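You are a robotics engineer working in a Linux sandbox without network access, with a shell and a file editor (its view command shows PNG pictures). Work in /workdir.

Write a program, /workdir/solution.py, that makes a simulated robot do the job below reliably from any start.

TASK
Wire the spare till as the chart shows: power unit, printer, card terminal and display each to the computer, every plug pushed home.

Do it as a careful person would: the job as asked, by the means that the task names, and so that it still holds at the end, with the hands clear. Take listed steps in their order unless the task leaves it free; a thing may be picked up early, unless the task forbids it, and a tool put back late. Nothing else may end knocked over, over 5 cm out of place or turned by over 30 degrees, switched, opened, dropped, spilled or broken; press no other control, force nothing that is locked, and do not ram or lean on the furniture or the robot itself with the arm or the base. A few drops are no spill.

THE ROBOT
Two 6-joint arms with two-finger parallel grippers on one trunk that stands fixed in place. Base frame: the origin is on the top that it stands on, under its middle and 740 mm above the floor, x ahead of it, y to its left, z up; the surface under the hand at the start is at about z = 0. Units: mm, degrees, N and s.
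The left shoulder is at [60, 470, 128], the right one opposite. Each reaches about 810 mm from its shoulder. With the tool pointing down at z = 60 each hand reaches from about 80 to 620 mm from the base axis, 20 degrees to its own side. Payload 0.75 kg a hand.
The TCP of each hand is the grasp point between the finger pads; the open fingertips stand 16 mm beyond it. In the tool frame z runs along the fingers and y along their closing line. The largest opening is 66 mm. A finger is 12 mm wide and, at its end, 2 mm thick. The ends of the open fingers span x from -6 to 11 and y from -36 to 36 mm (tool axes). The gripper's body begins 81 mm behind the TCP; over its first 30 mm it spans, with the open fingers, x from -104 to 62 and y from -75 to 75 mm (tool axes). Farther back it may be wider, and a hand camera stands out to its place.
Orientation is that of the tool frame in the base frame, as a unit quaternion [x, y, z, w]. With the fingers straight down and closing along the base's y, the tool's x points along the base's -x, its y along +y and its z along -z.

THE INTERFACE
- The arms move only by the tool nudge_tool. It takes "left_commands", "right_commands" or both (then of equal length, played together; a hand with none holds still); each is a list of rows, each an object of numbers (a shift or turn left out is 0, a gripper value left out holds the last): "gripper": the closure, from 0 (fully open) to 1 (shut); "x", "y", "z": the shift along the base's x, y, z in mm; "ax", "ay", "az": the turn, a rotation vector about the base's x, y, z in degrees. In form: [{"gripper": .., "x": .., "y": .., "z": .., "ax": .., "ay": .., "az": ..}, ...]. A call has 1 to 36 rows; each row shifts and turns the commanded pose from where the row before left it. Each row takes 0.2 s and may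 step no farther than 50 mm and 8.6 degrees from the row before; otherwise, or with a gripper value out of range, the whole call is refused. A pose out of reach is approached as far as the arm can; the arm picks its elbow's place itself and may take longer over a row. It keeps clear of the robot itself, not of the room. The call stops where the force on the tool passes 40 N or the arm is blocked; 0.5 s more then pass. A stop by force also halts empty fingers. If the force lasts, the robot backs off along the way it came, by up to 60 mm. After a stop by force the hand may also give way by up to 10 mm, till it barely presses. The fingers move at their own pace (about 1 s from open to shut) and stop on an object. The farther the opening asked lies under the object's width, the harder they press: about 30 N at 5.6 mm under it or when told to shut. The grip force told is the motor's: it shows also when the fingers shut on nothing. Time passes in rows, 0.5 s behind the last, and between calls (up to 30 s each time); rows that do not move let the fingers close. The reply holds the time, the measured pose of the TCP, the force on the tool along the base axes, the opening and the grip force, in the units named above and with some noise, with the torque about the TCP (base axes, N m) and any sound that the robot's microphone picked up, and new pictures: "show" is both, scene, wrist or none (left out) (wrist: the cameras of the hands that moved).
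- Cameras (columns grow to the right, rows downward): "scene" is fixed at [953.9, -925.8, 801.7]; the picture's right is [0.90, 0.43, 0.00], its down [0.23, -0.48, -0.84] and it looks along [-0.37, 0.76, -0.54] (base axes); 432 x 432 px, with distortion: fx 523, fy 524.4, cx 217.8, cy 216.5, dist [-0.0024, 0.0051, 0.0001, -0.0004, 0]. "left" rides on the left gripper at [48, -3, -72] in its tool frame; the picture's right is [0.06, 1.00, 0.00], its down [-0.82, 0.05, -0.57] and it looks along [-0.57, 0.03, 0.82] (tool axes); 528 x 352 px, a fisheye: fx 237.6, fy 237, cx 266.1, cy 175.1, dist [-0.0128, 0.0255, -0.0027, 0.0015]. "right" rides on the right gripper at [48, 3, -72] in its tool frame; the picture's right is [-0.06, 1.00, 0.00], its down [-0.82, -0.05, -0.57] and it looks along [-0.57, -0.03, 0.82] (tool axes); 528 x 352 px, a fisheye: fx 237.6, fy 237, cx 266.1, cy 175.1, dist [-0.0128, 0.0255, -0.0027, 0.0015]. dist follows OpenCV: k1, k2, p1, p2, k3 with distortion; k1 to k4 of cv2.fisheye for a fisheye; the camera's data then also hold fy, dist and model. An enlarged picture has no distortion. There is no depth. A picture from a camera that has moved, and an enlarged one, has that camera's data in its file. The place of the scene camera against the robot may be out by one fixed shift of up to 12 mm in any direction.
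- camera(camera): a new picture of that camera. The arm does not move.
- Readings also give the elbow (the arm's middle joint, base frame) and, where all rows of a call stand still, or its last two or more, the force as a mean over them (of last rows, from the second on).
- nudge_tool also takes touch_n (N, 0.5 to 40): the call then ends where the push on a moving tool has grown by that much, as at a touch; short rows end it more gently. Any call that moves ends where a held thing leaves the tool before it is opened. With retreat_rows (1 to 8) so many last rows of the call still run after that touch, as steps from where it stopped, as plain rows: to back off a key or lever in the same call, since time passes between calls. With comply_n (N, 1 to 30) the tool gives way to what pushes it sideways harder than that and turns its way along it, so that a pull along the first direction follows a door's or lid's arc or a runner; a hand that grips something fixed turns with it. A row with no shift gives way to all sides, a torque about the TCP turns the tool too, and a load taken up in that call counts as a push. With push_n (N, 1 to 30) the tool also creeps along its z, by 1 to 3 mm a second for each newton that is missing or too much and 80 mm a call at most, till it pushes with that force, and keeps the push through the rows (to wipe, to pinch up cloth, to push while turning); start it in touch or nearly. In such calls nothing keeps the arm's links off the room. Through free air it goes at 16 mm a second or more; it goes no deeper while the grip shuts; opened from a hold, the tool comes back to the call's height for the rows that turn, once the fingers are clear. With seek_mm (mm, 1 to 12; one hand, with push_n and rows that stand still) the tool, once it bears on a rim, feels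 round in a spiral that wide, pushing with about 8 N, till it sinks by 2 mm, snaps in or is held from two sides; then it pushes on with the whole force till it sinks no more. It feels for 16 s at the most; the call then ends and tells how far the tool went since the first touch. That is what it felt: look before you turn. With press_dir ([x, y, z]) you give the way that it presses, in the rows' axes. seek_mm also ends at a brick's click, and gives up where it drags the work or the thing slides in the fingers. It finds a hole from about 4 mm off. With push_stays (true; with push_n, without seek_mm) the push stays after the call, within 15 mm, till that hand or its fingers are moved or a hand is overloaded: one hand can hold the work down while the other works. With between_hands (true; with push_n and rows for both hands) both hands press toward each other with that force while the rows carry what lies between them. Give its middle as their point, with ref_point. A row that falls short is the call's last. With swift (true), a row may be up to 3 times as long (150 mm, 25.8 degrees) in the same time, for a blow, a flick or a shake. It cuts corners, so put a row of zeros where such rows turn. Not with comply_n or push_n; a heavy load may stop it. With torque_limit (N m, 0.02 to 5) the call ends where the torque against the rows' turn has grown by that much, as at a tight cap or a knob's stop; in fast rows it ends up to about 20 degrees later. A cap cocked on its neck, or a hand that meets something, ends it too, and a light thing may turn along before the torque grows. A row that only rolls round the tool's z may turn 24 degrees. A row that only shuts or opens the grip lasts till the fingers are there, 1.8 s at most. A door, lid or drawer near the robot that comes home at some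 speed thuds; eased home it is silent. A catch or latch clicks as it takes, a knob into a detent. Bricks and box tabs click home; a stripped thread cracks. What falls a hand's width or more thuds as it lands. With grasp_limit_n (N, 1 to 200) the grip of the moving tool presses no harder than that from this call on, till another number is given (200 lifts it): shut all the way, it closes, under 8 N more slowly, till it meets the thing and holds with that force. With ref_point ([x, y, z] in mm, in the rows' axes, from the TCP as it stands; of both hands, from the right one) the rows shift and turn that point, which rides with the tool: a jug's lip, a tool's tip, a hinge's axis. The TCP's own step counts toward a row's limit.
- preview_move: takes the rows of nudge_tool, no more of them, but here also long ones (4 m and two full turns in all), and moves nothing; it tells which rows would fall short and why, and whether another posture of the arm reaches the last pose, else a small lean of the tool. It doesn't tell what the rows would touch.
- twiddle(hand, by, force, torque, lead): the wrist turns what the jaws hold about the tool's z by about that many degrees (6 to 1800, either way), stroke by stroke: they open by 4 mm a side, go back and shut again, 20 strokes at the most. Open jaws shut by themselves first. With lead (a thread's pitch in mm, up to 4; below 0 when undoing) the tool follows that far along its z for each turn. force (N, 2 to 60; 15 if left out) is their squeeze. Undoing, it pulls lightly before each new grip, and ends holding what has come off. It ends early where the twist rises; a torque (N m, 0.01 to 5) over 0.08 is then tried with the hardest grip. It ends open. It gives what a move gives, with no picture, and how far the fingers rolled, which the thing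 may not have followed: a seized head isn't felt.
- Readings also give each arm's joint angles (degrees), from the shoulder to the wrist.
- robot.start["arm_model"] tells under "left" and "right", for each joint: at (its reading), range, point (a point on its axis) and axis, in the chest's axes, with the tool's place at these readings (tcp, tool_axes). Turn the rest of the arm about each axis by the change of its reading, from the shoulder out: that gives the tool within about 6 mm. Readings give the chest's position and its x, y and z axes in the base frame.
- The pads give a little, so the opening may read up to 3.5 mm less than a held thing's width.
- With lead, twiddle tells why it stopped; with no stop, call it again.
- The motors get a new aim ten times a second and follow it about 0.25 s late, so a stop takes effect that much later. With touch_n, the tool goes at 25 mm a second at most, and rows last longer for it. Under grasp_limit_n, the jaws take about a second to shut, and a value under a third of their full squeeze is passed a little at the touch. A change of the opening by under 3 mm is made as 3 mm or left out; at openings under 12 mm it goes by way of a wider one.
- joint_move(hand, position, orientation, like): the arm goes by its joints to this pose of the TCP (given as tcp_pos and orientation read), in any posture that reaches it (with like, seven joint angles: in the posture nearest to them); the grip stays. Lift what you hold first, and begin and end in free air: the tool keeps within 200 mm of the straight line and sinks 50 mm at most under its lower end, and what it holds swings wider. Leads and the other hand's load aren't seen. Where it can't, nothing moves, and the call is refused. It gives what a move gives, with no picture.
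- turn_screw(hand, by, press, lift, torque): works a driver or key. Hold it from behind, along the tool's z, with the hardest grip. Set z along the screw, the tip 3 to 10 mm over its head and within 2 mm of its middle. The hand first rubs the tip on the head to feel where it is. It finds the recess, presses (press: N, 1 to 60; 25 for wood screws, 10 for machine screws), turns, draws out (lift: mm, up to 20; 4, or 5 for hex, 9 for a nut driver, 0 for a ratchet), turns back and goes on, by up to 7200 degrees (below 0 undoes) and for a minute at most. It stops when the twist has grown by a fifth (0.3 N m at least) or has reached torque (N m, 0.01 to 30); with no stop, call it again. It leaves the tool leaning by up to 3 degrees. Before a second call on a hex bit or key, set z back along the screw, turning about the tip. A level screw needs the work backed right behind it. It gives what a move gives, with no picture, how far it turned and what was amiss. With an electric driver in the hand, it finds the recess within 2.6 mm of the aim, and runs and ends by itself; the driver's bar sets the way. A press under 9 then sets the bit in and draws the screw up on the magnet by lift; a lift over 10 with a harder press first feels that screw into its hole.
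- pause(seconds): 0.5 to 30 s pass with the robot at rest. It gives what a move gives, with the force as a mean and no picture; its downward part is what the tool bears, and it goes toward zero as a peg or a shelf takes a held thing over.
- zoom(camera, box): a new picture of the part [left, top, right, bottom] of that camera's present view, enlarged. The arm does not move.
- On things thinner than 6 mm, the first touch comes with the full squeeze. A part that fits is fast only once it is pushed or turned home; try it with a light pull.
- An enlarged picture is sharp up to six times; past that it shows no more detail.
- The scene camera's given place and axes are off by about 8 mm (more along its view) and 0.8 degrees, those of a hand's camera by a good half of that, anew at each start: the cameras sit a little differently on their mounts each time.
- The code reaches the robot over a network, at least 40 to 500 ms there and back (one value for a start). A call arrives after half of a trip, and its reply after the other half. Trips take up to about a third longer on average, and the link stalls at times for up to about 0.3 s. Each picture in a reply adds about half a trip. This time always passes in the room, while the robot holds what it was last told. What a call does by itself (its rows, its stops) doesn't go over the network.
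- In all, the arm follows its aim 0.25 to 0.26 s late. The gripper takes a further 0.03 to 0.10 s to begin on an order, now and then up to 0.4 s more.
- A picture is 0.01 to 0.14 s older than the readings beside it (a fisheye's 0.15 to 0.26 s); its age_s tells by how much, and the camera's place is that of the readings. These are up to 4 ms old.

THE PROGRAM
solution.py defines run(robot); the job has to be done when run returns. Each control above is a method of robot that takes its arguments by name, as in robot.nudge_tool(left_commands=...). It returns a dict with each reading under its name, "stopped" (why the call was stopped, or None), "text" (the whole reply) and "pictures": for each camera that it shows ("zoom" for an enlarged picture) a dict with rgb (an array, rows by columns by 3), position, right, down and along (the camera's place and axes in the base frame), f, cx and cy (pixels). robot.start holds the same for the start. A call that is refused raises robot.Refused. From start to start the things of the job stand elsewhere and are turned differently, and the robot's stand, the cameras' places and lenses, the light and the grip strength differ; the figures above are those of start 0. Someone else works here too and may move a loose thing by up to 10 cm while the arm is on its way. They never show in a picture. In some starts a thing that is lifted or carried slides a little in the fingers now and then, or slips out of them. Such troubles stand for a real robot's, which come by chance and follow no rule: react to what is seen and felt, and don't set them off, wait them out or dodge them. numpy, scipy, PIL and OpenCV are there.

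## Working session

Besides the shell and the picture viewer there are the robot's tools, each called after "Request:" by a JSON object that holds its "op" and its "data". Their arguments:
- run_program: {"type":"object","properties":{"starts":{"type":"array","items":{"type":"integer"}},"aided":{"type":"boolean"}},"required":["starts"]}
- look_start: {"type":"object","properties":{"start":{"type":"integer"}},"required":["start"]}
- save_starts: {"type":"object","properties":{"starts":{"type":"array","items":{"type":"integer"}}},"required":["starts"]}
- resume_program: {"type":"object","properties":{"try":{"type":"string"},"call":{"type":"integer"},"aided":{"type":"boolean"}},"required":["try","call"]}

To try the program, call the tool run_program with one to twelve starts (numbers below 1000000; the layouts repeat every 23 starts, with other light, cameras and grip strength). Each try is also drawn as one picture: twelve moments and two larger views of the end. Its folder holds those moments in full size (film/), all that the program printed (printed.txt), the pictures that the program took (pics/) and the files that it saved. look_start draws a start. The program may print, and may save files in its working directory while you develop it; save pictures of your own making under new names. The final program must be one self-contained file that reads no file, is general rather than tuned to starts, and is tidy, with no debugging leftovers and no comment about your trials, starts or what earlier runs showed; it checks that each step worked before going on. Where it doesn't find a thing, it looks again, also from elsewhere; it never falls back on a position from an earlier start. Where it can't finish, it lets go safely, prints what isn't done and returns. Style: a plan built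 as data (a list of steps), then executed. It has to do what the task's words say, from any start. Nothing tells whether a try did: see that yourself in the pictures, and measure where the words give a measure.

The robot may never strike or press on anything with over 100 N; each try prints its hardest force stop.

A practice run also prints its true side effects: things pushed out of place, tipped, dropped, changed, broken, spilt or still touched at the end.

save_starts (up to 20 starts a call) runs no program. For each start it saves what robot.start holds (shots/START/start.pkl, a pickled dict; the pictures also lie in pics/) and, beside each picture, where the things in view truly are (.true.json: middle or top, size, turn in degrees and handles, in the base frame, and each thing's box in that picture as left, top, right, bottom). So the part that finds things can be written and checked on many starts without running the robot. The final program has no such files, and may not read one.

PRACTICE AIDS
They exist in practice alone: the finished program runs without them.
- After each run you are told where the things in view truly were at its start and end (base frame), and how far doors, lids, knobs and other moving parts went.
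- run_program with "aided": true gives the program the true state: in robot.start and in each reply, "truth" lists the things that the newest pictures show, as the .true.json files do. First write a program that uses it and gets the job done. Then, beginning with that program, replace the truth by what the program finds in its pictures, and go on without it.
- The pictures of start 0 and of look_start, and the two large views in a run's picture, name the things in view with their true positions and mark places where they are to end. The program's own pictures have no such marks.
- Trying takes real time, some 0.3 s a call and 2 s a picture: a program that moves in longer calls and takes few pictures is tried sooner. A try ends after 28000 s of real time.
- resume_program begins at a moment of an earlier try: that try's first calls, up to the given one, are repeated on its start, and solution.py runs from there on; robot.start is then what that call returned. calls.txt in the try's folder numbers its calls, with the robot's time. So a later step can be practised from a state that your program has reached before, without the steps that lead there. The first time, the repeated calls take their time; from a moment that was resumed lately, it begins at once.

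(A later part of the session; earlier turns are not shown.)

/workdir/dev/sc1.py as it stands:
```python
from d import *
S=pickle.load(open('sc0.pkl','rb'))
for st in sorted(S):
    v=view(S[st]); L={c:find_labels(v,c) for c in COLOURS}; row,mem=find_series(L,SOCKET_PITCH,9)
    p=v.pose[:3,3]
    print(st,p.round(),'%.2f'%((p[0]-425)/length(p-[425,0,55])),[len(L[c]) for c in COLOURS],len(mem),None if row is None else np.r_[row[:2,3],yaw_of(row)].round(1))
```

```bash
cd /workdir/dev; cat src/a_base.py; cat mk.sh; ls *.py | tr '\n' ' '
```

```text
"""Wires the spare till: each coloured lead joins the computer to the device labelled in its colour.

Lengths are in mm and angles in degrees. Poses are 4 x 4 frames. A plug's x points to its tip, a
socket's x into its device, and the z of both is up.
"""
from collections import namedtuple
from contextlib import suppress
from itertools import chain, combinations, cycle, permutations, product

import cv2
import numpy as np
from scipy.ndimage import gaussian_filter, map_coordinates
from scipy.sparse.csgraph import dijkstra
from scipy.spatial import cKDTree
from scipy.spatial.transform import Rotation

# ------------------------------------------------------------------------------ the things of the job

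DEVICES = {"red": "power unit", "blue": "printer", "yellow": "card terminal", "green": "display"}
COLOURS = tuple(DEVICES)
HUES = {"red": (0, 27), "blue": (222, 36), "yellow": (52, 24), "green": (125, 44)}

BODY = {colour: np.array([15, 10.5 if colour == "green" else 8, 6.0]) for colour in COLOURS}
TIP = {"red": (9.6, 2.72, 2.72), "blue": (9, 6, 2.25), "yellow": (13, 5.87, 4), "green": (9, 7, 2.25)}
ROUNDING, RELIEF, CHAMFER, LYING_Z = 1.85, 10.0, 1.65, 6.0
RIM = {"red": (3.7, 3.7), "blue": (7.1, 3.15), "yellow": (6.95, 4.95), "green": (8.1, 3.15)}
LABEL, LABEL_UP, SOCKET_Z, SOCKET_PITCH = (20.1, 6.3), 19.7, 36.0, 52.0
CORD_Z, LEAD_WIDTH = 2.0, 50.0  # a slack lead lies in a U, with its plugs side by side
BEND_BACK, HALF_LEAD = 228.0, 243.0  # from the plugs to the U's bend, straight and along the cord
TABLE_FRONT, TABLE_HALF, ROW_HALF = 245.0, 700.0, 375.0  # from the middle of the computer's face
TAG_Z, TAG_PITCH, CHART_HALF, CHART_TOP = 309.0, 94.0, 215.0, 420.0

# Boxes of a housing: from and to behind its face, half width, height.
HOUSINGS = {
    "computer": [(0, 140, 110, 72)],
    "power unit": [(0, 110, 30, 70)],
    "printer": [(0, 140, 55, 96), (33, 108, 48, 108), (98, 112, 40, 135)],
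    "card terminal": [(0, 150, 40, 72)],
    "display": [(0, 75, 50, 70), (46, 74, 67, 138)],
}


class Trouble(Exception):
    """A step did not work."""


# ------------------------------------------------------------------------------------------ geometry

X, Y, Z = range(3)
CORNERS = np.array(list(product((-1.0, 1.0), repeat=3)))


def shift(x=0.0, y=0.0, z=0.0):
    place = np.stack(np.broadcast_arrays(x, y, z), -1)
    T = np.tile(np.eye(4), place.shape[:-1] + (1, 1))
    T[..., :3, 3] = place
    return T


def turn(axis, angle):
    T = np.tile(np.eye(4), np.shape(angle) + (1, 1))
    i, j = (axis + 1) % 3, (axis + 2) % 3
    T[..., i, i] = T[..., j, j] = np.cos(np.radians(angle))
    T[..., j, i] = np.sin(np.radians(angle))
    T[..., i, j] = -T[..., j, i]
    return T


def flat(x, y, z, yaw):
    return shift(x, y, z) @ turn(Z, yaw)


def frame(rotation, place):
    T = shift(*place)
    T[:3, :3] = rotation.as_matrix()
    return T


def twist(x):
    return frame(Rotation.from_rotvec(np.radians(x[3:6])), x[:3])


def untwist(T):
    return np.r_[T[:3, 3], Rotation.from_matrix(T[:3, :3]).as_rotvec(degrees=True)]


def apply(T, points):
    points = np.asarray(points, float)
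    if T.ndim == 2:
        return points @ T[:3, :3].T + T[:3, 3]
    return points @ np.swapaxes(T[..., :3, :3], -1, -2) + T[..., None, :3, 3]


def step_between(A, B):
    """Shift and rotation vector, in the base's axes, that lead from pose A to pose B."""
    return np.r_[B[:3, 3] - A[:3, 3], untwist(B @ inverse(A))[3:]]


def medoid(poses):
    """The pose that agrees best with the others, and the earlier of two."""
    return min(poses, key=lambda pose: round(sum(length(step_between(pose, other)) for other in poses), 3))


def bearing(v):
    return np.degrees(np.arctan2(v[..., 1], v[..., 0]))


def yaw_of(T):
    return bearing(T[..., 0])


def wrap(angle):
    return (angle + 180) % 360 - 180


def length(v):
    return np.linalg.norm(v, axis=-1)


def unit(v):
    return np.asarray(v, float) / np.maximum(length(v), 1e-12)[..., None]


inverse = np.linalg.inv


def solve(residuals, x, spread, scale=1.0, rounds=2):
    """Robust Gauss-Newton fit of values that are expected within their spread of zero."""
    x, spread = np.array(x, float), np.asarray(spread, float)
    for _ in range(rounds):
        r = residuals(x) / scale
        J = np.stack([(residuals(x + d) / scale - r) * 1e3 for d in np.eye(len(x)) * 1e-3], 1)
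        step = np.zeros(len(x))
        for _ in range(4):
            w = 1 / (1 + ((r + J @ step) / 2) ** 2)
            step = -np.linalg.solve(J.T @ (J * w[:, None]) + np.diag(spread ** -2), J.T @ (w * r) + x / spread ** 2)
        x += step
    return x


# ---------------------------------------------------------------------------------------- kinematics

SIDES = {"left": 1, "right": -1}
UPPER_ARM, FOREARM, HAND, KINK = 305.9, 300.0, 199.7, 11.24
JOINT_LOW, JOINT_HIGH = np.array([-175, -104, 2, -175, -105, -175]), np.array([175, 70, 178, 175, 126, 175])
JOINT_SIGNS = {"left": np.array([-1, 1, 1, -1, 1, -1]), "right": np.ones(6)}
FULL_REACH = 602.5


def shoulder(side):
    return np.array([60.0, 470.0 * SIDES[side], 128.0])


def stretch(side, poses):
    return length(poses[..., :2, 3] - shoulder(side)[:2])


def links(side, joints):
    """Frames of the upper arm, the forearm and the tool."""
    q = np.moveaxis(np.asarray(joints, float), -1, 0)
    upper = shift(*shoulder(side)) @ turn(Z, q[0]) @ turn(Y, q[1] + KINK)
    fore = upper @ shift(z=UPPER_ARM) @ turn(Y, q[2] - KINK)
    return upper, fore, fore @ shift(z=FOREARM) @ turn(Z, q[3]) @ turn(Y, q[4]) @ turn(Z, q[5]) @ shift(z=HAND)


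def tool_at(side, joints):
    return links(side, joints)[2]


def wrist_of(side, tool):
    return tool[..., :3, 3] - HAND * tool[..., :3, 2] - shoulder(side)


def joints_for(side, tool):
    """Joint angles for a pose of the tool. Out of reach, the arm stretches towards it."""
    wrist = wrist_of(side, tool)
    span = np.clip(length(wrist), 50, FULL_REACH)
    bend = np.arccos((span ** 2 - UPPER_ARM ** 2 - FOREARM ** 2) / (2 * UPPER_ARM * FOREARM))
    pitch = np.arctan2(length(wrist[..., :2]), wrist[..., 2]) - np.arctan2(
        FOREARM * np.sin(bend), UPPER_ARM + FOREARM * np.cos(bend))
    waist, pitch, bend = np.degrees([np.arctan2(wrist[..., 1], wrist[..., 0]), pitch, bend])
    M = turn(Y, -pitch - bend) @ turn(Z, -waist) @ tool
    hand = np.degrees([np.arctan2(M[..., 1, 2], M[..., 0, 2]), np.arccos(np.clip(M[..., 2, 2], -1, 1)),
                       np.arctan2(M[..., 2, 1], -M[..., 2, 0])])
    return np.stack([waist, pitch - KINK, bend + KINK, *hand], -1)


def jacobian(side, joints, carried=np.eye(4)):
    """Step of a frame that rides on the tool, for one degree of each joint."""
    here = tool_at(side, joints) @ carried
    return np.stack([100 * step_between(here, T) for T in tool_at(side, joints + np.eye(6) / 100) @ carried], 1)


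def pointing_down(heading, lean=0.0):
    """The tool with its camera behind the heading; with a lean, the wrist is ahead of the fingers."""
    return turn(Z, heading) @ turn(Y, 180 + np.asarray(lean))


def lattice(xs, ys, zs):
    return np.array(list(product(xs, ys, zs)), float)


def finger_rings(gap):
    """Corners of cross-sections of both fingers, from the tips up."""
    return np.array([[lattice((-1.5 - 0.364 * up, 8.4 + 0.196 * up + 0.2 * max(up - 35, 0)),
                              (s * (gap / 2 + 0.075 * up), s * (gap / 2 + min(1.7 + 0.447 * up, 26))), [16 - up])
                      for up in (0, 8, 16, 26, 36, 46, 56, 66, 73)] for s in (-1, 1)])


GRIPPER_HULL = np.concatenate([
    lattice((-19, 19), np.linspace(-76, 76, 7), [-72]), lattice((-35, 35), (-25, 0, 25), (-72, -97)),
    lattice((46, 68), (-13, 13), (-71, -93)), lattice((-60, -79, -98), (-23, 0, 23), [-96]),
    lattice([-109], (-23, 23), [-117]), lattice((-35, 35), (-35, 35), (-150, -200))])
LINK_HULL = lattice((-30, 30), (-68, -23, 23, 68), np.linspace(30, 330, 11))


def clearance(boxes, points):
    """Least distance of the points from upright boxes, each a frame and its half sizes."""
    least = np.full(points.shape[:-2], np.inf)
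    for T, half in boxes:
        beyond = np.abs((points - T[:3, 3]) @ T[:3, :3]) - half
        distance = length(np.maximum(beyond, 0)) + np.minimum(beyond.max(-1), 0)
        least = np.minimum(least, distance.min(-1))
    return least


def base_clearance(side, tool):
    """Room that the gripper has left at its own arm's base, by which of its sides faces it."""
    outward = (tool[..., :3, 3] - shoulder(side)) * [1, 1, 0]
    x, y = (np.sum(unit(outward) * tool[..., :3, axis], -1) for axis in (X, Y))
    return length(outward) - 134 - 28 * np.maximum(x, 0) - 42 * np.abs(y) + np.maximum(tool[..., 2, 3] - 80, 0)


def arm_clearance(boxes, side, joints, gap):
    """Room between an arm and the boxes. The links and the table get some more than the gripper."""
    upper, fore, tool = links(side, joints)
    body = apply(tool, GRIPPER_HULL)
    hand = np.concatenate([body, apply(tool, finger_rings(gap).reshape(-1, 3))], -2)
    arm = np.concatenate([apply(upper, LINK_HULL), apply(fore, LINK_HULL)], -2)
    return np.min([clearance(boxes, hand), clearance(boxes, arm) - 4, body[..., 2].min(-1) - 15,
                   base_clearance(side, tool)], 0)


#!/bin/bash
# usage: mk.sh 'steps=4' | mk.sh "resume=('020_start0',123),only=True"
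cd /workdir/dev; cat src/*.py > main.py; python -c "import main" || exit 1
cat > /workdir/solution.py <<F
import sys; sys.path.insert(0,'/workdir/dev')
import dbg
def run(robot): dbg.run(robot,$1)
F
cal.py cal2.py cl.py cl2.py cs.py d.py dbg.py dims.py e.py e1.py e2.py ed.py en.py fing.py fr.py fr2.py fr3.py geo.py h.py ho.py hooks.py in2.py in3.py in4.py in5.py in6.py in7.py ins.py j.py kin.py lay.py lay2.py main.py old.py p1.py p2.py pd.py pics.py pk.py plan.py pp.py proto.py pz.py raw.py s.py sb.py sc0.py sc1.py sc2.py sp.py sp2.py t1.py t2.py t3.py t4.py ti.py tmp.py tops.py u.py vis.py w1.py w2.py w3.py w4.py wb.py x1.py x2.py x3.py x4.py x5.py x6.py x7.py x8.py x9.py xh.py xi.py z.py 
```

```bash
cd /workdir/dev; cat src/c_rig.py; cat ed.py; cat final.sh
```

```text
# --------------------------------------------------------------------------------------------- arms

FULL_GAP = 66.0
STIFFNESS = np.array([72, 400, 300, 50, 130, 12])  # of the joints, in N m a radian
WAIST_TORQUE = 8.6  # N m
LAG_SPREAD = np.array([.1, .5, .2, .15, .15, .1])
AIM_SCATTER = np.array([.45, .45, .45, .05, .05, .05])  # what a call adds to the aim by chance
FINGER_BOX, WIDE_BOX = [146, 20, 386, 260], [116, 10, 416, 290]


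class Arm:
    """An arm's readings, its aim, and what has been learnt of its errors."""

    def __init__(self, side, start):
        self.side = side
        self.offsets = np.zeros(6)  # true less read joint angles
        self.lag = np.array([[-.2, .5, -.3, -.3, -.3, -.2], [.2, 2.1, .7, .3, .3, .2]])  # after rising, after falling
        self.doubt = np.diag(np.r_[LAG_SPREAD, LAG_SPREAD, np.zeros(6)] ** 2)  # covariance of the lags and the aim
        self.read(start)
        self.set_aim(self.reading, 8)
        self.lens = start["pictures"][side]
        self.gains = white_gains(self.lens["rgb"])
        self.mount = inverse(self.pose) @ camera_pose(self.lens)
        self.rest = np.array([45 * SIDES[side], -12, 95, 0, 95, 0.0])

    def set_aim(self, aim, doubt):
        self.aim = aim
        self.doubt[12:], self.doubt[:, 12:] = 0, 0
        self.doubt[12:, 12:] = np.diag((doubt * AIM_SCATTER) ** 2)

    def read(self, reply):
        told = frame(Rotation.from_quat(reply[self.side + "_orientation"]), reply[self.side + "_tcp_pos"])
        joints = np.delete(reply[self.side + "_joint angles"], 2) * JOINT_SIGNS[self.side]
        J = jacobian(self.side, joints)
        self.reading = joints + np.linalg.solve(J.T @ J + 2 * np.eye(6), J.T @ step_between(tool_at(self.side, joints), told))
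        self.gap, self.squeeze = reply[self.side + "_grip_width"], reply[self.side + "_finger_force"]
        self.force = np.array(reply[self.side + "_ft_force"])

    @property
    def joints(self):
        return self.reading + self.offsets

    @property
    def pose(self):
        return tool_at(self.side, self.joints)

    def joint_room(self, joints):
        """Degrees left to the nearest joint limit, or to a wrist that is too straight."""
        read = joints - self.offsets
        return np.minimum(np.minimum(read - JOINT_LOW, JOINT_HIGH - read).min(-1), joints[..., 4] - 15)

    def reach_room(self, tool):
        return FULL_REACH - length(wrist_of(self.side, tool))

    def course(self, start, end, pace):
        """Joint angles, row by row, that swing the fingers round the shoulder from one posture to another."""
        a, b = tool_at(self.side, [start, end])[:, :3, 3] - shoulder(self.side)
        rows = int(np.ceil(max(length(b - a) / pace, np.abs(end - start).max() / min(7.5, pace), 1)))
        t = np.linspace(0, 1, rows + 1)[1:, None]
        joints = start + t * (end - start)
        a, b = (np.array([length(p[:2]), np.arctan2(p[1], p[0]), p[2]]) for p in (a, b))
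        radius, angle, z = (a + t * (b - a)).T
        tools = tool_at(self.side, joints)
        tools[:, :3, 3] = shoulder(self.side) + np.stack([radius * np.cos(angle), radius * np.sin(angle), z], 1)
        return joints + wrap(joints_for(self.side, tools) - joints)

    def aims_for(self, course):
        """Aims that make up for each joint's lag, and the way each joint moves last."""
        here, way, aims = self.reading, np.zeros(6), []
        for goal in course - self.offsets:
            moving = np.abs(goal - here) > 0.04
            way = np.where(moving, np.sign(goal - here), way)
            here = np.where(moving, goal, here)
            aims.append(goal - (self.lag[0] * (1 + way) + self.lag[1] * (1 - way)) / 2)
        return np.array(aims), way

    def learn(self, way, moved):
        """A Kalman filter for the lags and the aim, fed by the joints that slid to rest."""
        change = np.diag((LAG_SPREAD * min(0.05 + np.abs(moved).max() / 40, 1)) ** 2)
        self.doubt[:12, :12] += np.kron([[1, 0.6], [0.6, 1]], change)
        H = np.c_[np.diag(way > 0), np.diag(way < 0), np.linalg.pinv(jacobian(self.side, self.aim))][way != 0]
        surprise = (self.reading - self.aim)[way != 0] - H[:, :12] @ self.lag.ravel()
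        gain = self.doubt @ H.T @ inverse(H @ self.doubt @ H.T + 0.05 ** 2 * np.eye(len(H)))
        self.doubt -= gain @ H @ self.doubt
        self.lag += (gain[:12] @ surprise).reshape(2, 6)
        self.aim = self.aim + np.linalg.pinv(jacobian(self.side, self.aim)) @ gain[12:] @ surprise

    def box_round(self, point, radius):
        """The part of the hand camera's fisheye picture that shows a ball."""
        local = apply(inverse(self.pose @ self.mount), point)
        off_axis = np.arctan2(length(local[:2]), local[2])
        middle = unit(local[:2]) * off_axis * self.lens["f"] + [self.lens["cx"], self.lens["cy"]]
        half = int(np.clip(self.lens["f"] * np.arctan2(radius, length(local)), 45, 140))
        u, v = np.clip(middle, half, np.array(np.shape(self.lens["rgb"])[1::-1]) - half).astype(int).tolist()
        return [u - half, v - half, u + half, v + half]


class Rig:
    """Moves the arms and takes the pictures."""

    def __init__(self, robot):
        self.robot = robot
        self.arms = [Arm(side, robot.start) for side in SIDES]
        self.scene = robot.start["pictures"]["scene"]
        self.scene_pose, self.scene_gains = camera_pose(self.scene), white_gains(self.scene["rgb"])
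        self.sounds = ""

    def call(self, control, **arguments):
        reply = getattr(self.robot, control)(**arguments)
        for arm in self.arms:
            arm.read(reply)
        self.sounds += str(reply.get("heard", ""))
        return reply

    def heard(self, sound):
        return sound in self.sounds

    def fix_aim(self, arm):
        """Rows only shift the aim, and it strays, so it is set outright now and then, to where the arm rests."""
        aim = arm.reading - arm.lag.mean(0)
        tool = tool_at(arm.side, aim)
        try:
            reply = self.call("joint_move", hand=arm.side, position=tool[:3, 3].tolist(),
                              orientation=Rotation.from_matrix(tool[:3, :3]).as_quat().tolist(),
                              like=np.insert(aim * JOINT_SIGNS[arm.side], 2, 0).tolist())
        except self.robot.Refused:
            return
        arm.set_aim(*((arm.reading, 8) if reply["stopped"] else (aim, 1)))

    def play(self, aims, still=1):
        """Plays equally many joint aims for each arm as rows. Tells why it stopped, if it did."""
        rows = {arm: [] for arm in aims}
        for goals in zip(*aims.values()):
            goals = np.clip(goals, JOINT_LOW + 0.3, JOINT_HIGH - 0.3)
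            steps = np.array([step_between(*tool_at(arm.side, [arm.aim, goal])) for arm, goal in zip(aims, goals)])
            turned = np.abs(goals - [arm.aim for arm in aims]).max()
            parts = int(max(length(steps[:, :3]).max() / 45, length(steps[:, 3:]).max() / 8.2, turned / 3 - 4)) + 1
            for arm, goal in zip(aims, goals):
                tools = tool_at(arm.side, np.linspace(arm.aim, goal, parts + 1))
                rows[arm] += [dict(zip(("x", "y", "z", "ax", "ay", "az"), step_between(A, B).tolist()))
                              for A, B in zip(tools, tools[1:])]
                arm.aim = goal
        rows = {arm.side + "_commands": its + [{"x": 0}] * still for arm, its in rows.items()}
        for first in range(0, max(map(len, rows.values())), 36):
            stopped = self.call("nudge_tool", **{name: its[first:first + 36] for name, its in rows.items()})["stopped"]
            for arm in aims:
                arm.doubt[12:, 12:] += np.diag(AIM_SCATTER ** 2)
            if stopped:
                for arm in aims:
                    arm.set_aim(arm.reading, 8)
                return stopped
        return None

    def follow(self, courses, still=1):
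        """Moves arms along courses of true joint angles through free air, and learns their lag."""
        before = {arm: arm.reading for arm in courses}
        planned = {arm: arm.aims_for(np.asarray(course)) for arm, course in courses.items()}
        stopped = self.play({arm: aims for arm, (aims, _) in planned.items()}, still)
        if stopped:
            raise Trouble(stopped)
        for arm, (_, way) in planned.items():
            if np.abs(arm.reading - arm.aim).max() > 12:
                raise Trouble("the arm is kept off its course")
            moved = arm.reading - before[arm]
            telling = (np.abs(moved) > 0.06) & ((way == 0) | (len(courses[arm]) == 1))
            arm.learn(np.where(telling, np.sign(moved), way), moved)

    def glide(self, arm, tools, pace=10, still=1):
        """Moves through free air to a pose, or through several."""
        stops = [arm.joints, *joints_for(arm.side, tools).reshape(-1, 6)]
        self.follow({arm: np.concatenate([arm.course(a, b, pace) for a, b in zip(stops, stops[1:])])}, still)

    def settle(self, arm, tool, point, tolerance):
        """Brings a frame on the tool within a tolerance along and about its axes, sparing the sticky shoulder."""
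        self.glide(arm, tool, 5)
        goal = tool @ point
        weigh = np.kron(np.eye(2), goal[:3, :3].T) / np.array(tolerance)[:, None]
        for _ in range(4):
            miss = weigh @ step_between(arm.pose @ point, goal)
            if np.abs(miss).max() < 1:
                return
            J = weigh @ jacobian(arm.side, arm.joints, point)
            for reluctance in (1e6, 1.0):
                step = np.linalg.solve(J.T @ J + np.diag([0.1, reluctance, 0.1, 0.1, 0.1, 0.1]), J.T @ miss)
                if np.abs(miss - J @ step).max() < 0.8:
                    break
            self.follow({arm: [arm.joints + step]})

    def press(self, arm, tool, point, force, rows=2):
        """Aims at a pose, and so far beyond that the soft joints exert a force at a frame on the tool.

        The arm counts as blocked when its waist lags too far, so the other joints take over from there.
        """
        joints = joints_for(arm.side, tool)
        levers = np.degrees(jacobian(arm.side, joints, point)[:3].T) / 1000
        torque = levers[0] @ force + STIFFNESS[0] * np.radians(joints[0] - arm.joints[0])
        excess = torque - np.clip(torque, -WAIST_TORQUE, WAIST_TORQUE)
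        if excess:
            sideways = (tool @ point)[:3, Y]
            force = force - sideways * np.clip(excess / (levers[0] @ sideways), -12, 12)
        aim = arm.aims_for(joints[None])[0][0] + np.degrees(levers @ force / STIFFNESS)
        stopped = self.play({arm: np.linspace(arm.aim, aim, rows + 1)[1:]}, 0)
        if stopped:
            self.fix_aim(arm)
        return stopped

    def sink(self, arm, bottom, floor):
        """Lets a tool that is on its way down go on to a height, or until it rests lightly on the floor.

        Sticky joints hold a stretched arm back even in the air, so only a greater lag tells of a touch.
        """
        give = np.interp(stretch(arm.side, arm.pose), (300, 600), (4, 12))
        down = joints_for(arm.side, shift(z=-1) @ arm.pose) - joints_for(arm.side, arm.pose)
        aimed = height = arm.pose[2, 3]
        while height > bottom + 1.5:
            step = min(give / 2, height - bottom)
            self.play({arm: [arm.aim + step * down]})
            aimed, height = aimed - step, arm.pose[2, 3]
            if height - aimed > give + max(height - floor, 0):
                self.play({arm: [arm.aim - (height - aimed - give / 2) * down]}, 0)
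                return

    def open(self, arms, gap):
        closure = float(np.clip(1 - gap / FULL_GAP, 0, 1))
        if self.call("nudge_tool", **{arm.side + "_commands": [{"gripper": closure}] for arm in arms})["stopped"]:
            for arm in arms:
                arm.set_aim(arm.reading, 8)

    def hand_view(self, arm, box):
        view = View(self.robot.zoom(camera=arm.side, box=box)["pictures"]["zoom"], arm.gains, arm.pose @ arm.mount)
        rings = apply(arm.pose, finger_rings(arm.gap))
        view.hidden = view.cover([np.r_[a, b] for finger in rings for a, b in zip(finger, finger[1:])], 2)
        return view

    def in_scene(self, points):
        local = apply(inverse(self.scene_pose), points)
        return (np.abs(local[..., :2]) * self.scene["f"] < local[..., 2:] * (len(self.scene["rgb"]) / 2 - 6)).all(-1)

    def scene_view(self, zone):
        """The scene camera's view of a convex zone, put together from enlarged pictures."""
        rows, columns = np.shape(self.scene["rgb"])[:2]
        whole = View({"rgb": np.zeros((4 * rows, 4 * columns, 3)), **{k: 4 * self.scene[k] for k in ("f", "cx", "cy")}},
                     1, self.scene_pose)
        wanted = whole.cover([zone])[::4, ::4]
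        whole.hidden[:] = 1
        for i, j in product(range(4), repeat=2):
            box = [j * columns // 4, i * rows // 4, (j + 1) * columns // 4, (i + 1) * rows // 4]
            if wanted[box[1]:box[3], box[0]:box[2]].mean() < 0.01:
                continue
            tile = View(self.robot.zoom(camera="scene", box=box)["pictures"]["zoom"], self.scene_gains, whole.pose)
            ratio = tile.focal / whole.focal
            corners = (np.array([[0, 0], tile.img.shape[1::-1]]) - tile.centre) / ratio + whole.centre
            (left, top), (right, bottom) = np.clip(corners + [[0], [1.5]], 0, [4 * columns, 4 * rows]).astype(int)
            uv = np.stack(np.meshgrid(range(left, right), range(top, bottom)), -1)
            whole.img[top:bottom, left:right] = cv2.remap(
                tile.img, ((uv - whole.centre) * ratio + tile.centre).astype(np.float32), None, cv2.INTER_LINEAR,
                borderMode=cv2.BORDER_REPLICATE)
            whole.hidden[top:bottom, left:right] = 0
        return whole


import re
def sub(f,old,new):
    p='/workdir/dev/src/'+f+'.py'; s=open(p).read(); assert s.count(old)==1,(f,s.count(old),old[:60]); open(p,'w').write(s.replace(old,new))
def redef(f,name,new):
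    "replace a whole def (method or function)"
    p='/workdir/dev/src/'+f+'.py'; L=open(p).read().split('\n'); I=[i for i,l in enumerate(L) if re.match(r'(    )?def '+re.escape(name)+r'[(,)]',l)]; assert len(I)==1,(name,I); i=I[0]
    ind=len(L[i])-len(L[i].lstrip()); j=i+1
    while j<len(L) and (not L[j].strip() or len(L[j])-len(L[j].lstrip())>ind): j+=1
    k=j
    while not L[k-1].strip(): k-=1
    L[i:(k if new.strip() else j)]=new.strip('\n').split('\n') if new.strip() else []; open(p,'w').write('\n'.join(L))
#!/bin/bash
cd /workdir/dev; cat src/*.py | grep -v '^\s*DBG(' > /workdir/solution.py; cd /workdir; python -c "import solution" && python -m pyflakes solution.py 2>/dev/null; grep -c DBG solution.py; wc -l solution.py
```

```bash
cd /workdir/dev; cat dbg.py hooks.py; ls -d ../runs/*/views0.pkl | cut -d/ -f3 | cut -d_ -f1 | uniq -c | tr '\n' ' '; nproc; df -h /workdir | tail -1
```

```text
"""dev wrapper: logging, checkpoints"""
import sys,os,pickle,zlib,time,traceback,glob,json,numpy as np,cv2
import main as M
np.set_printoptions(precision=1,suppress=True,linewidth=200)
class Proxy:
    def __init__(s,robot,n=0): s._r=robot; s.start=robot.start; s.Refused=robot.Refused; s.n=n; s.last=robot.start; s.truth=None
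    def __getattr__(s,name):
        f=getattr(s._r,name)
        def g(**k):
            try: r=f(**k)
            except s.Refused as e: log('REFUSED',name,str(e)[:200]); raise
            s.n+=1
            if s.n>1800: raise SystemError('cap')
            if 'clock' in r: s.last=r
            if r.get('truth') and r.get('pictures'): s.truth=r['truth']
            if r.get('stopped') or r.get('heard'): log('  !',r.get('stopped') or '',r.get('heard',''))
            return r
        return g
P=None; F=None; OUT=None; LAG=[]; STEP=0
def fmt(a):
    if isinstance(a,np.ndarray) and a.shape==(4,4): return str(np.r_[a[:3,3],M.Rotation.from_matrix(a[:3,:3]).as_euler('xyz',degrees=True)])
    if isinstance(a,M.Arm): return a.side
    if isinstance(a,(float,np.floating)): return '%.2f'%a
    if isinstance(a,(list,tuple)): return '('+' '.join(map(fmt,a))+')'
    return str(a)
def log(*a):
    OUT.write('%d t%.0f '%(P.n,P.last.get('clock',0))+' '.join(' '.join(map(fmt,a)).split())+'\n'); OUT.flush()
M.DBG=log; M.print=lambda *a:log('PRINT',*a)
def hook(obj,name,before=None,after=None):
    f=getattr(obj,name)
    def g(*a,**k):
        if before: before(*a,**k)
        r=f(*a,**k)
        if after: after(r,*a,**k)
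        return r
    g.__name__=name; setattr(obj,name,g)
def saveview(v,name):
    cv2.imwrite(f'w{P.n:04d}_{name}.jpg',np.clip(v.img,0,255).astype(np.uint8)[...,::-1],[cv2.IMWRITE_JPEG_QUALITY,94,cv2.IMWRITE_JPEG_SAMPLING_FACTOR,cv2.IMWRITE_JPEG_SAMPLING_FACTOR_444])
    VIEWS[P.n]=dict(name=name,focal=v.focal,centre=v.centre,pose=v.pose,jpg=open(f'w{P.n:04d}_{name}.jpg','rb').read(),hidden=cv2.imencode('.png',v.hidden)[1]); os.remove(f'w{P.n:04d}_{name}.jpg')
VIEWS={}; CK={}
def checkpoint(what,*args):
    if "haul" in vars(F): return
    r=F.rig.robot; F.rig.robot=None
    CK[P.n]=zlib.compress(pickle.dumps((F,STEP,what,args)),1); F.rig.robot=r; log('CK',what)
def blank(p): return {**p,'rgb':np.zeros_like(p['rgb'])}
def truth(c):
    return [np.r_[t['centre'],M.wrap(t['yaw']+90),t.get('tilt',0)] for t in (P.truth or []) if t['name']==c+' plug']
def holdfmt(h):
    p=M.apply(h,M.PAD[:3,3]); return np.r_[p,np.degrees(np.arctan2(-h[0,2],-h[2,2])),np.degrees(h[1,2]),np.degrees(h[1,0])]
def note(kind):
    def after(r,view,*a,**k):
        if P.n in VIEWS: VIEWS[P.n].setdefault('fits',[]).append((kind,a,r))
    return after
hook(M.Rig,'hand_view',after=lambda v,rig,arm,box:(saveview(v,arm.side),VIEWS[P.n].update(tool=arm.pose,gap=arm.gap)))
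hook(M.Rig,'scene_view',after=lambda v,*a:saveview(v,'scene'))
hook(M.Rig,'follow',before=lambda rig,c,*a:LAG.append({arm.side:[arm.reading] for arm in c}),after=lambda r,rig,c,*a:[LAG[-1][arm.side].extend([arm.reading,arm.aim,np.array(c[arm])[-2:]-arm.offsets,arm.lag.copy(),P.n]) for arm in c])
WR=[]
hook(M.Rig,'call',after=lambda r,rig,c,**k:WR.append((P.n,c,r['stopped'],{a.side:(a.reading,a.aim.copy(),np.r_[a.force,r[a.side+'_ft_torque']],a.side+'_commands' in k or k.get('hand')==a.side,k.get('like')) for a in rig.arms})))
hook(M,'refine_plug',after=note('plug')); hook(M,'fit_socket',after=note('socket'))
exec(open('/workdir/dev/hooks.py').read())
def run(robot,resume=None,steps=None,only=False,exp=None):
    global P,F,OUT,STEP
    OUT=open('log.txt','w'); P=Proxy(robot); t0=time.time(); c0=time.process_time(); first=0
    try:
        if resume:
            d,n=resume; F,STEP,what,args=pickle.loads(zlib.decompress(pickle.load(open(glob.glob(f'/workdir/runs/{d}/ck.pkl')[0],'rb'))[n])); P.n=n; F.rig.robot=P; first=STEP
            globals()['ARGS']=args; vars(F).setdefault('doubtful',set())
            if what!='step' and not exp:
                try: getattr(F,what)(*args); first+=1
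                except M.Trouble as t: log('PRINT trouble',t); F.let_go()
        else:
            F=M.Fitter(P); F.rig.scene=blank(F.rig.scene)
            for arm in F.rig.arms: arm.lens=blank(arm.lens)
        for STEP in range(first,0 if only else steps or 22):
            plan=M.SURVEY+M.wiring_plan(F.snags,STEP>3 and F.bench.cramped)
            if STEP>=len(plan): break
            log('== STEP',STEP,plan[STEP][0]); checkpoint('step')
            if not F.attempt(*plan[STEP]): log('PRINT Not done')
        if exp: exec(open('/workdir/dev/'+exp).read(),{**vars(M),'F':F,'log':log,'truth':truth,'P':P})
        if not only: F.park(*F.rig.arms); F.bench.table_view()
    except Exception: log(traceback.format_exc())
    log('END real %.0f cpu %.0f filled %d'%(time.time()-t0,time.process_time()-c0,len(F.bench.filled)))
    pickle.dump(WR,open('wr.pkl','wb')); pickle.dump(CK,open('ck.pkl','wb')); pickle.dump(LAG,open('lag.pkl','wb')); N=list(VIEWS)
    for i in range(4): pickle.dump({n:VIEWS[n] for n in N[i::4]},open(f'views{i}.pkl','wb'))
xyy=lambda p:np.r_[p[:2,3],M.yaw_of(p)%360].round()
hook(M,'refine_plug',after=lambda r,*a:log('  plugfit',r))
hook(M,'fit_socket',after=lambda r,*a:log('  socketfit',r))
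hook(M,'fit_mount',after=lambda r,m,s:log('  mount',M.untwist(M.inverse(m)@r)))
hook(M.Bench,'calibrate',after=lambda r,b:log('  cal',len(b.sightings),b.errors[:18],np.r_[b.row[:2,3],M.yaw_of(b.row)],np.array([y for s,y in b.along.items() if s.device!='computer'])))
hook(M.Bench,'note_leads',after=lambda r,b,v,c,s:log('  survey',c,[xyy(p) for p in b.plugs],[len(x) for x in b.cords.values()]))
hook(M.Fitter,'find_chart',after=lambda r,f,*a:log('  chart',f.bench.chart))
hook(M.Fitter,'find_lead',after=lambda r,f,c,*a:checkpoint('step'))
hook(M.Fitter,'look_at',before=lambda f,t,*a:log('LOOK',t))
hook(M.Fitter,'pick',before=lambda f,arm,c,p,g:log('PICK',arm,c,xyy(p),np.array(g)))
hook(M.Fitter,'haul',before=lambda f,c,h:log('HAUL',h.pinch.arm,c,h.cost,h.pinch.cost,h.pinch.spot[:2],np.array(h.pinch[3:6]),'to','TUG' if h.lay is None else xyy(h.lay),h.final))
hook(M,'see_hold',after=lambda r,rig,arm,c,*a:log('  hold',holdfmt(r),'gap',arm.gap,truth(c)))
hook(M.Fitter,'put_down',before=lambda f,arm,t:log('PUT',arm,t))
hook(M.Fitter,'plug_in',before=lambda f,arm,s,h:(log('PLUG',arm,s),checkpoint('plug_in',arm,s,h)))
hook(M.Insertion,'withdraw',after=lambda r,i:log('withdraw',r,i.place))
      2 037      12 038       1 039       1 040       1 042       1 043       1 044       1 045      12 046       1 047       3 048      12 049       1 050       1 051       1 052       1 053       1 054      12 055 2
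/dev/vda        252G  8.5G   73G  11% /
```

```bash
cd /workdir/dev; python sc1.py | awk '{print}' | cut -c1-110 | head -70; grep -h " row " ../runs/0{37,38,46,49,55}*/log.txt | awk '{print $NF}' | sort | uniq -c
```

```text
24 [1109.  766. 1014.] 0.49 [3, 4, 4, 4] 4 [415.8 -60.2   0.8]
25 [ 966.  600. 1112.] 0.41 [4, 4, 4, 4] 4 [403.7 -54.3   0. ]
28 [819. 342. 845.] 0.42 [4, 4, 4, 4] 4 [439.3 -50.9   0.1]
29 [725. 406. 834.] 0.32 [2, 4, 4, 4] 4 [380.2 -41.8   0.3]
34 [1031. -848.  865.] 0.46 [4, 4, 4, 4] 4 [434.7 -78.8  -0.3]
35 [ 824. -619.  732.] 0.40 [4, 4, 4, 2] 4 [405.9 -41.2  -0.5]
36 [ 829. -734.  604.] 0.40 [4, 4, 4, 3] 4 [429.9 -40.9  -1. ]
37 [ 1416. -1086.   983.] 0.57 [3, 4, 3, 4] 4 [377.2  36.1  -0.1]
38 [1006. -689. 1124.] 0.42 [4, 4, 4, 3] 4 [410.4 -81.5   0.4]
39 [ 970. -532.  579.] 0.59 [4, 4, 4, 4] 4 [377.5  -6.1   0.3]
42 [876. 455. 712.] 0.49 [3, 4, 3, 4] 4 [ 411.8 -154.1    0.3]
43 [1782. -110. 1152.] 0.78 [4, 2, 2, 4] 2 [403.1 -88.9   0.4]
44 [1042. -448.  606.] 0.66 [4, 4, 4, 4] 4 [419.3  56.7  -0.5]
45 [1242. -662.  920.] 0.60 [4, 4, 4, 4] 4 [419.9 -38.9  -0.2]
200 [ 909. -625. 1080.] 0.37 [4, 4, 4, 3] 4 [383.6  26.5  -0. ]
202 [962. 539. 600.] 0.57 [3, 5, 4, 4] 4 [427.  -46.   -0.2]
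203 [ 985. -508.  838.] 0.51 [4, 4, 4, 4] 4 [ 433.7 -159.    -0.1]
204 [1170. -149.  719.] 0.74 [4, 2, 4, 4] 3 [ 416.9 -113.1    1.1]
205 [711. -73. 976.] 0.30 [3, 2, 4, 2] 4 [427.9  77.9  -0.2]
206 [ 999. -426.  776.] 0.57 [4, 4, 3, 4] 4 [417.7 -50.9   0.2]
207 [ 822. -616.  678.] 0.41 [4, 4, 4, 4] 4 [440.   -1.2  -0.4]
208 [ 933. -574.  783.] 0.48 [4, 4, 4, 4] 4 [418.9 -51.9   0. ]
209 [1169.  680.  909.] 0.56 [4, 4, 2, 4] 3 [415.6 -59.8  -0.8]
210 [1099.  520. 1054.] 0.51 [4, 4, 4, 4] 4 [406.7 -99.2  -0.1]
211 [ 1136. -1049.  1043.] 0.44 [3, 4, 3, 1] 4 [430.5 -49.7   0.4]
212 [ 952. -588.  739.] 0.50 [4, 4, 4, 4] 4 [419.5 -47.5  -0.3]
213 [ 705.  751. 1018.] 0.22 [1, 2, 0, 2] 3 [366.  -53.6  -0.2]
      6 3
     18 4
     90 one
      4 snap
```

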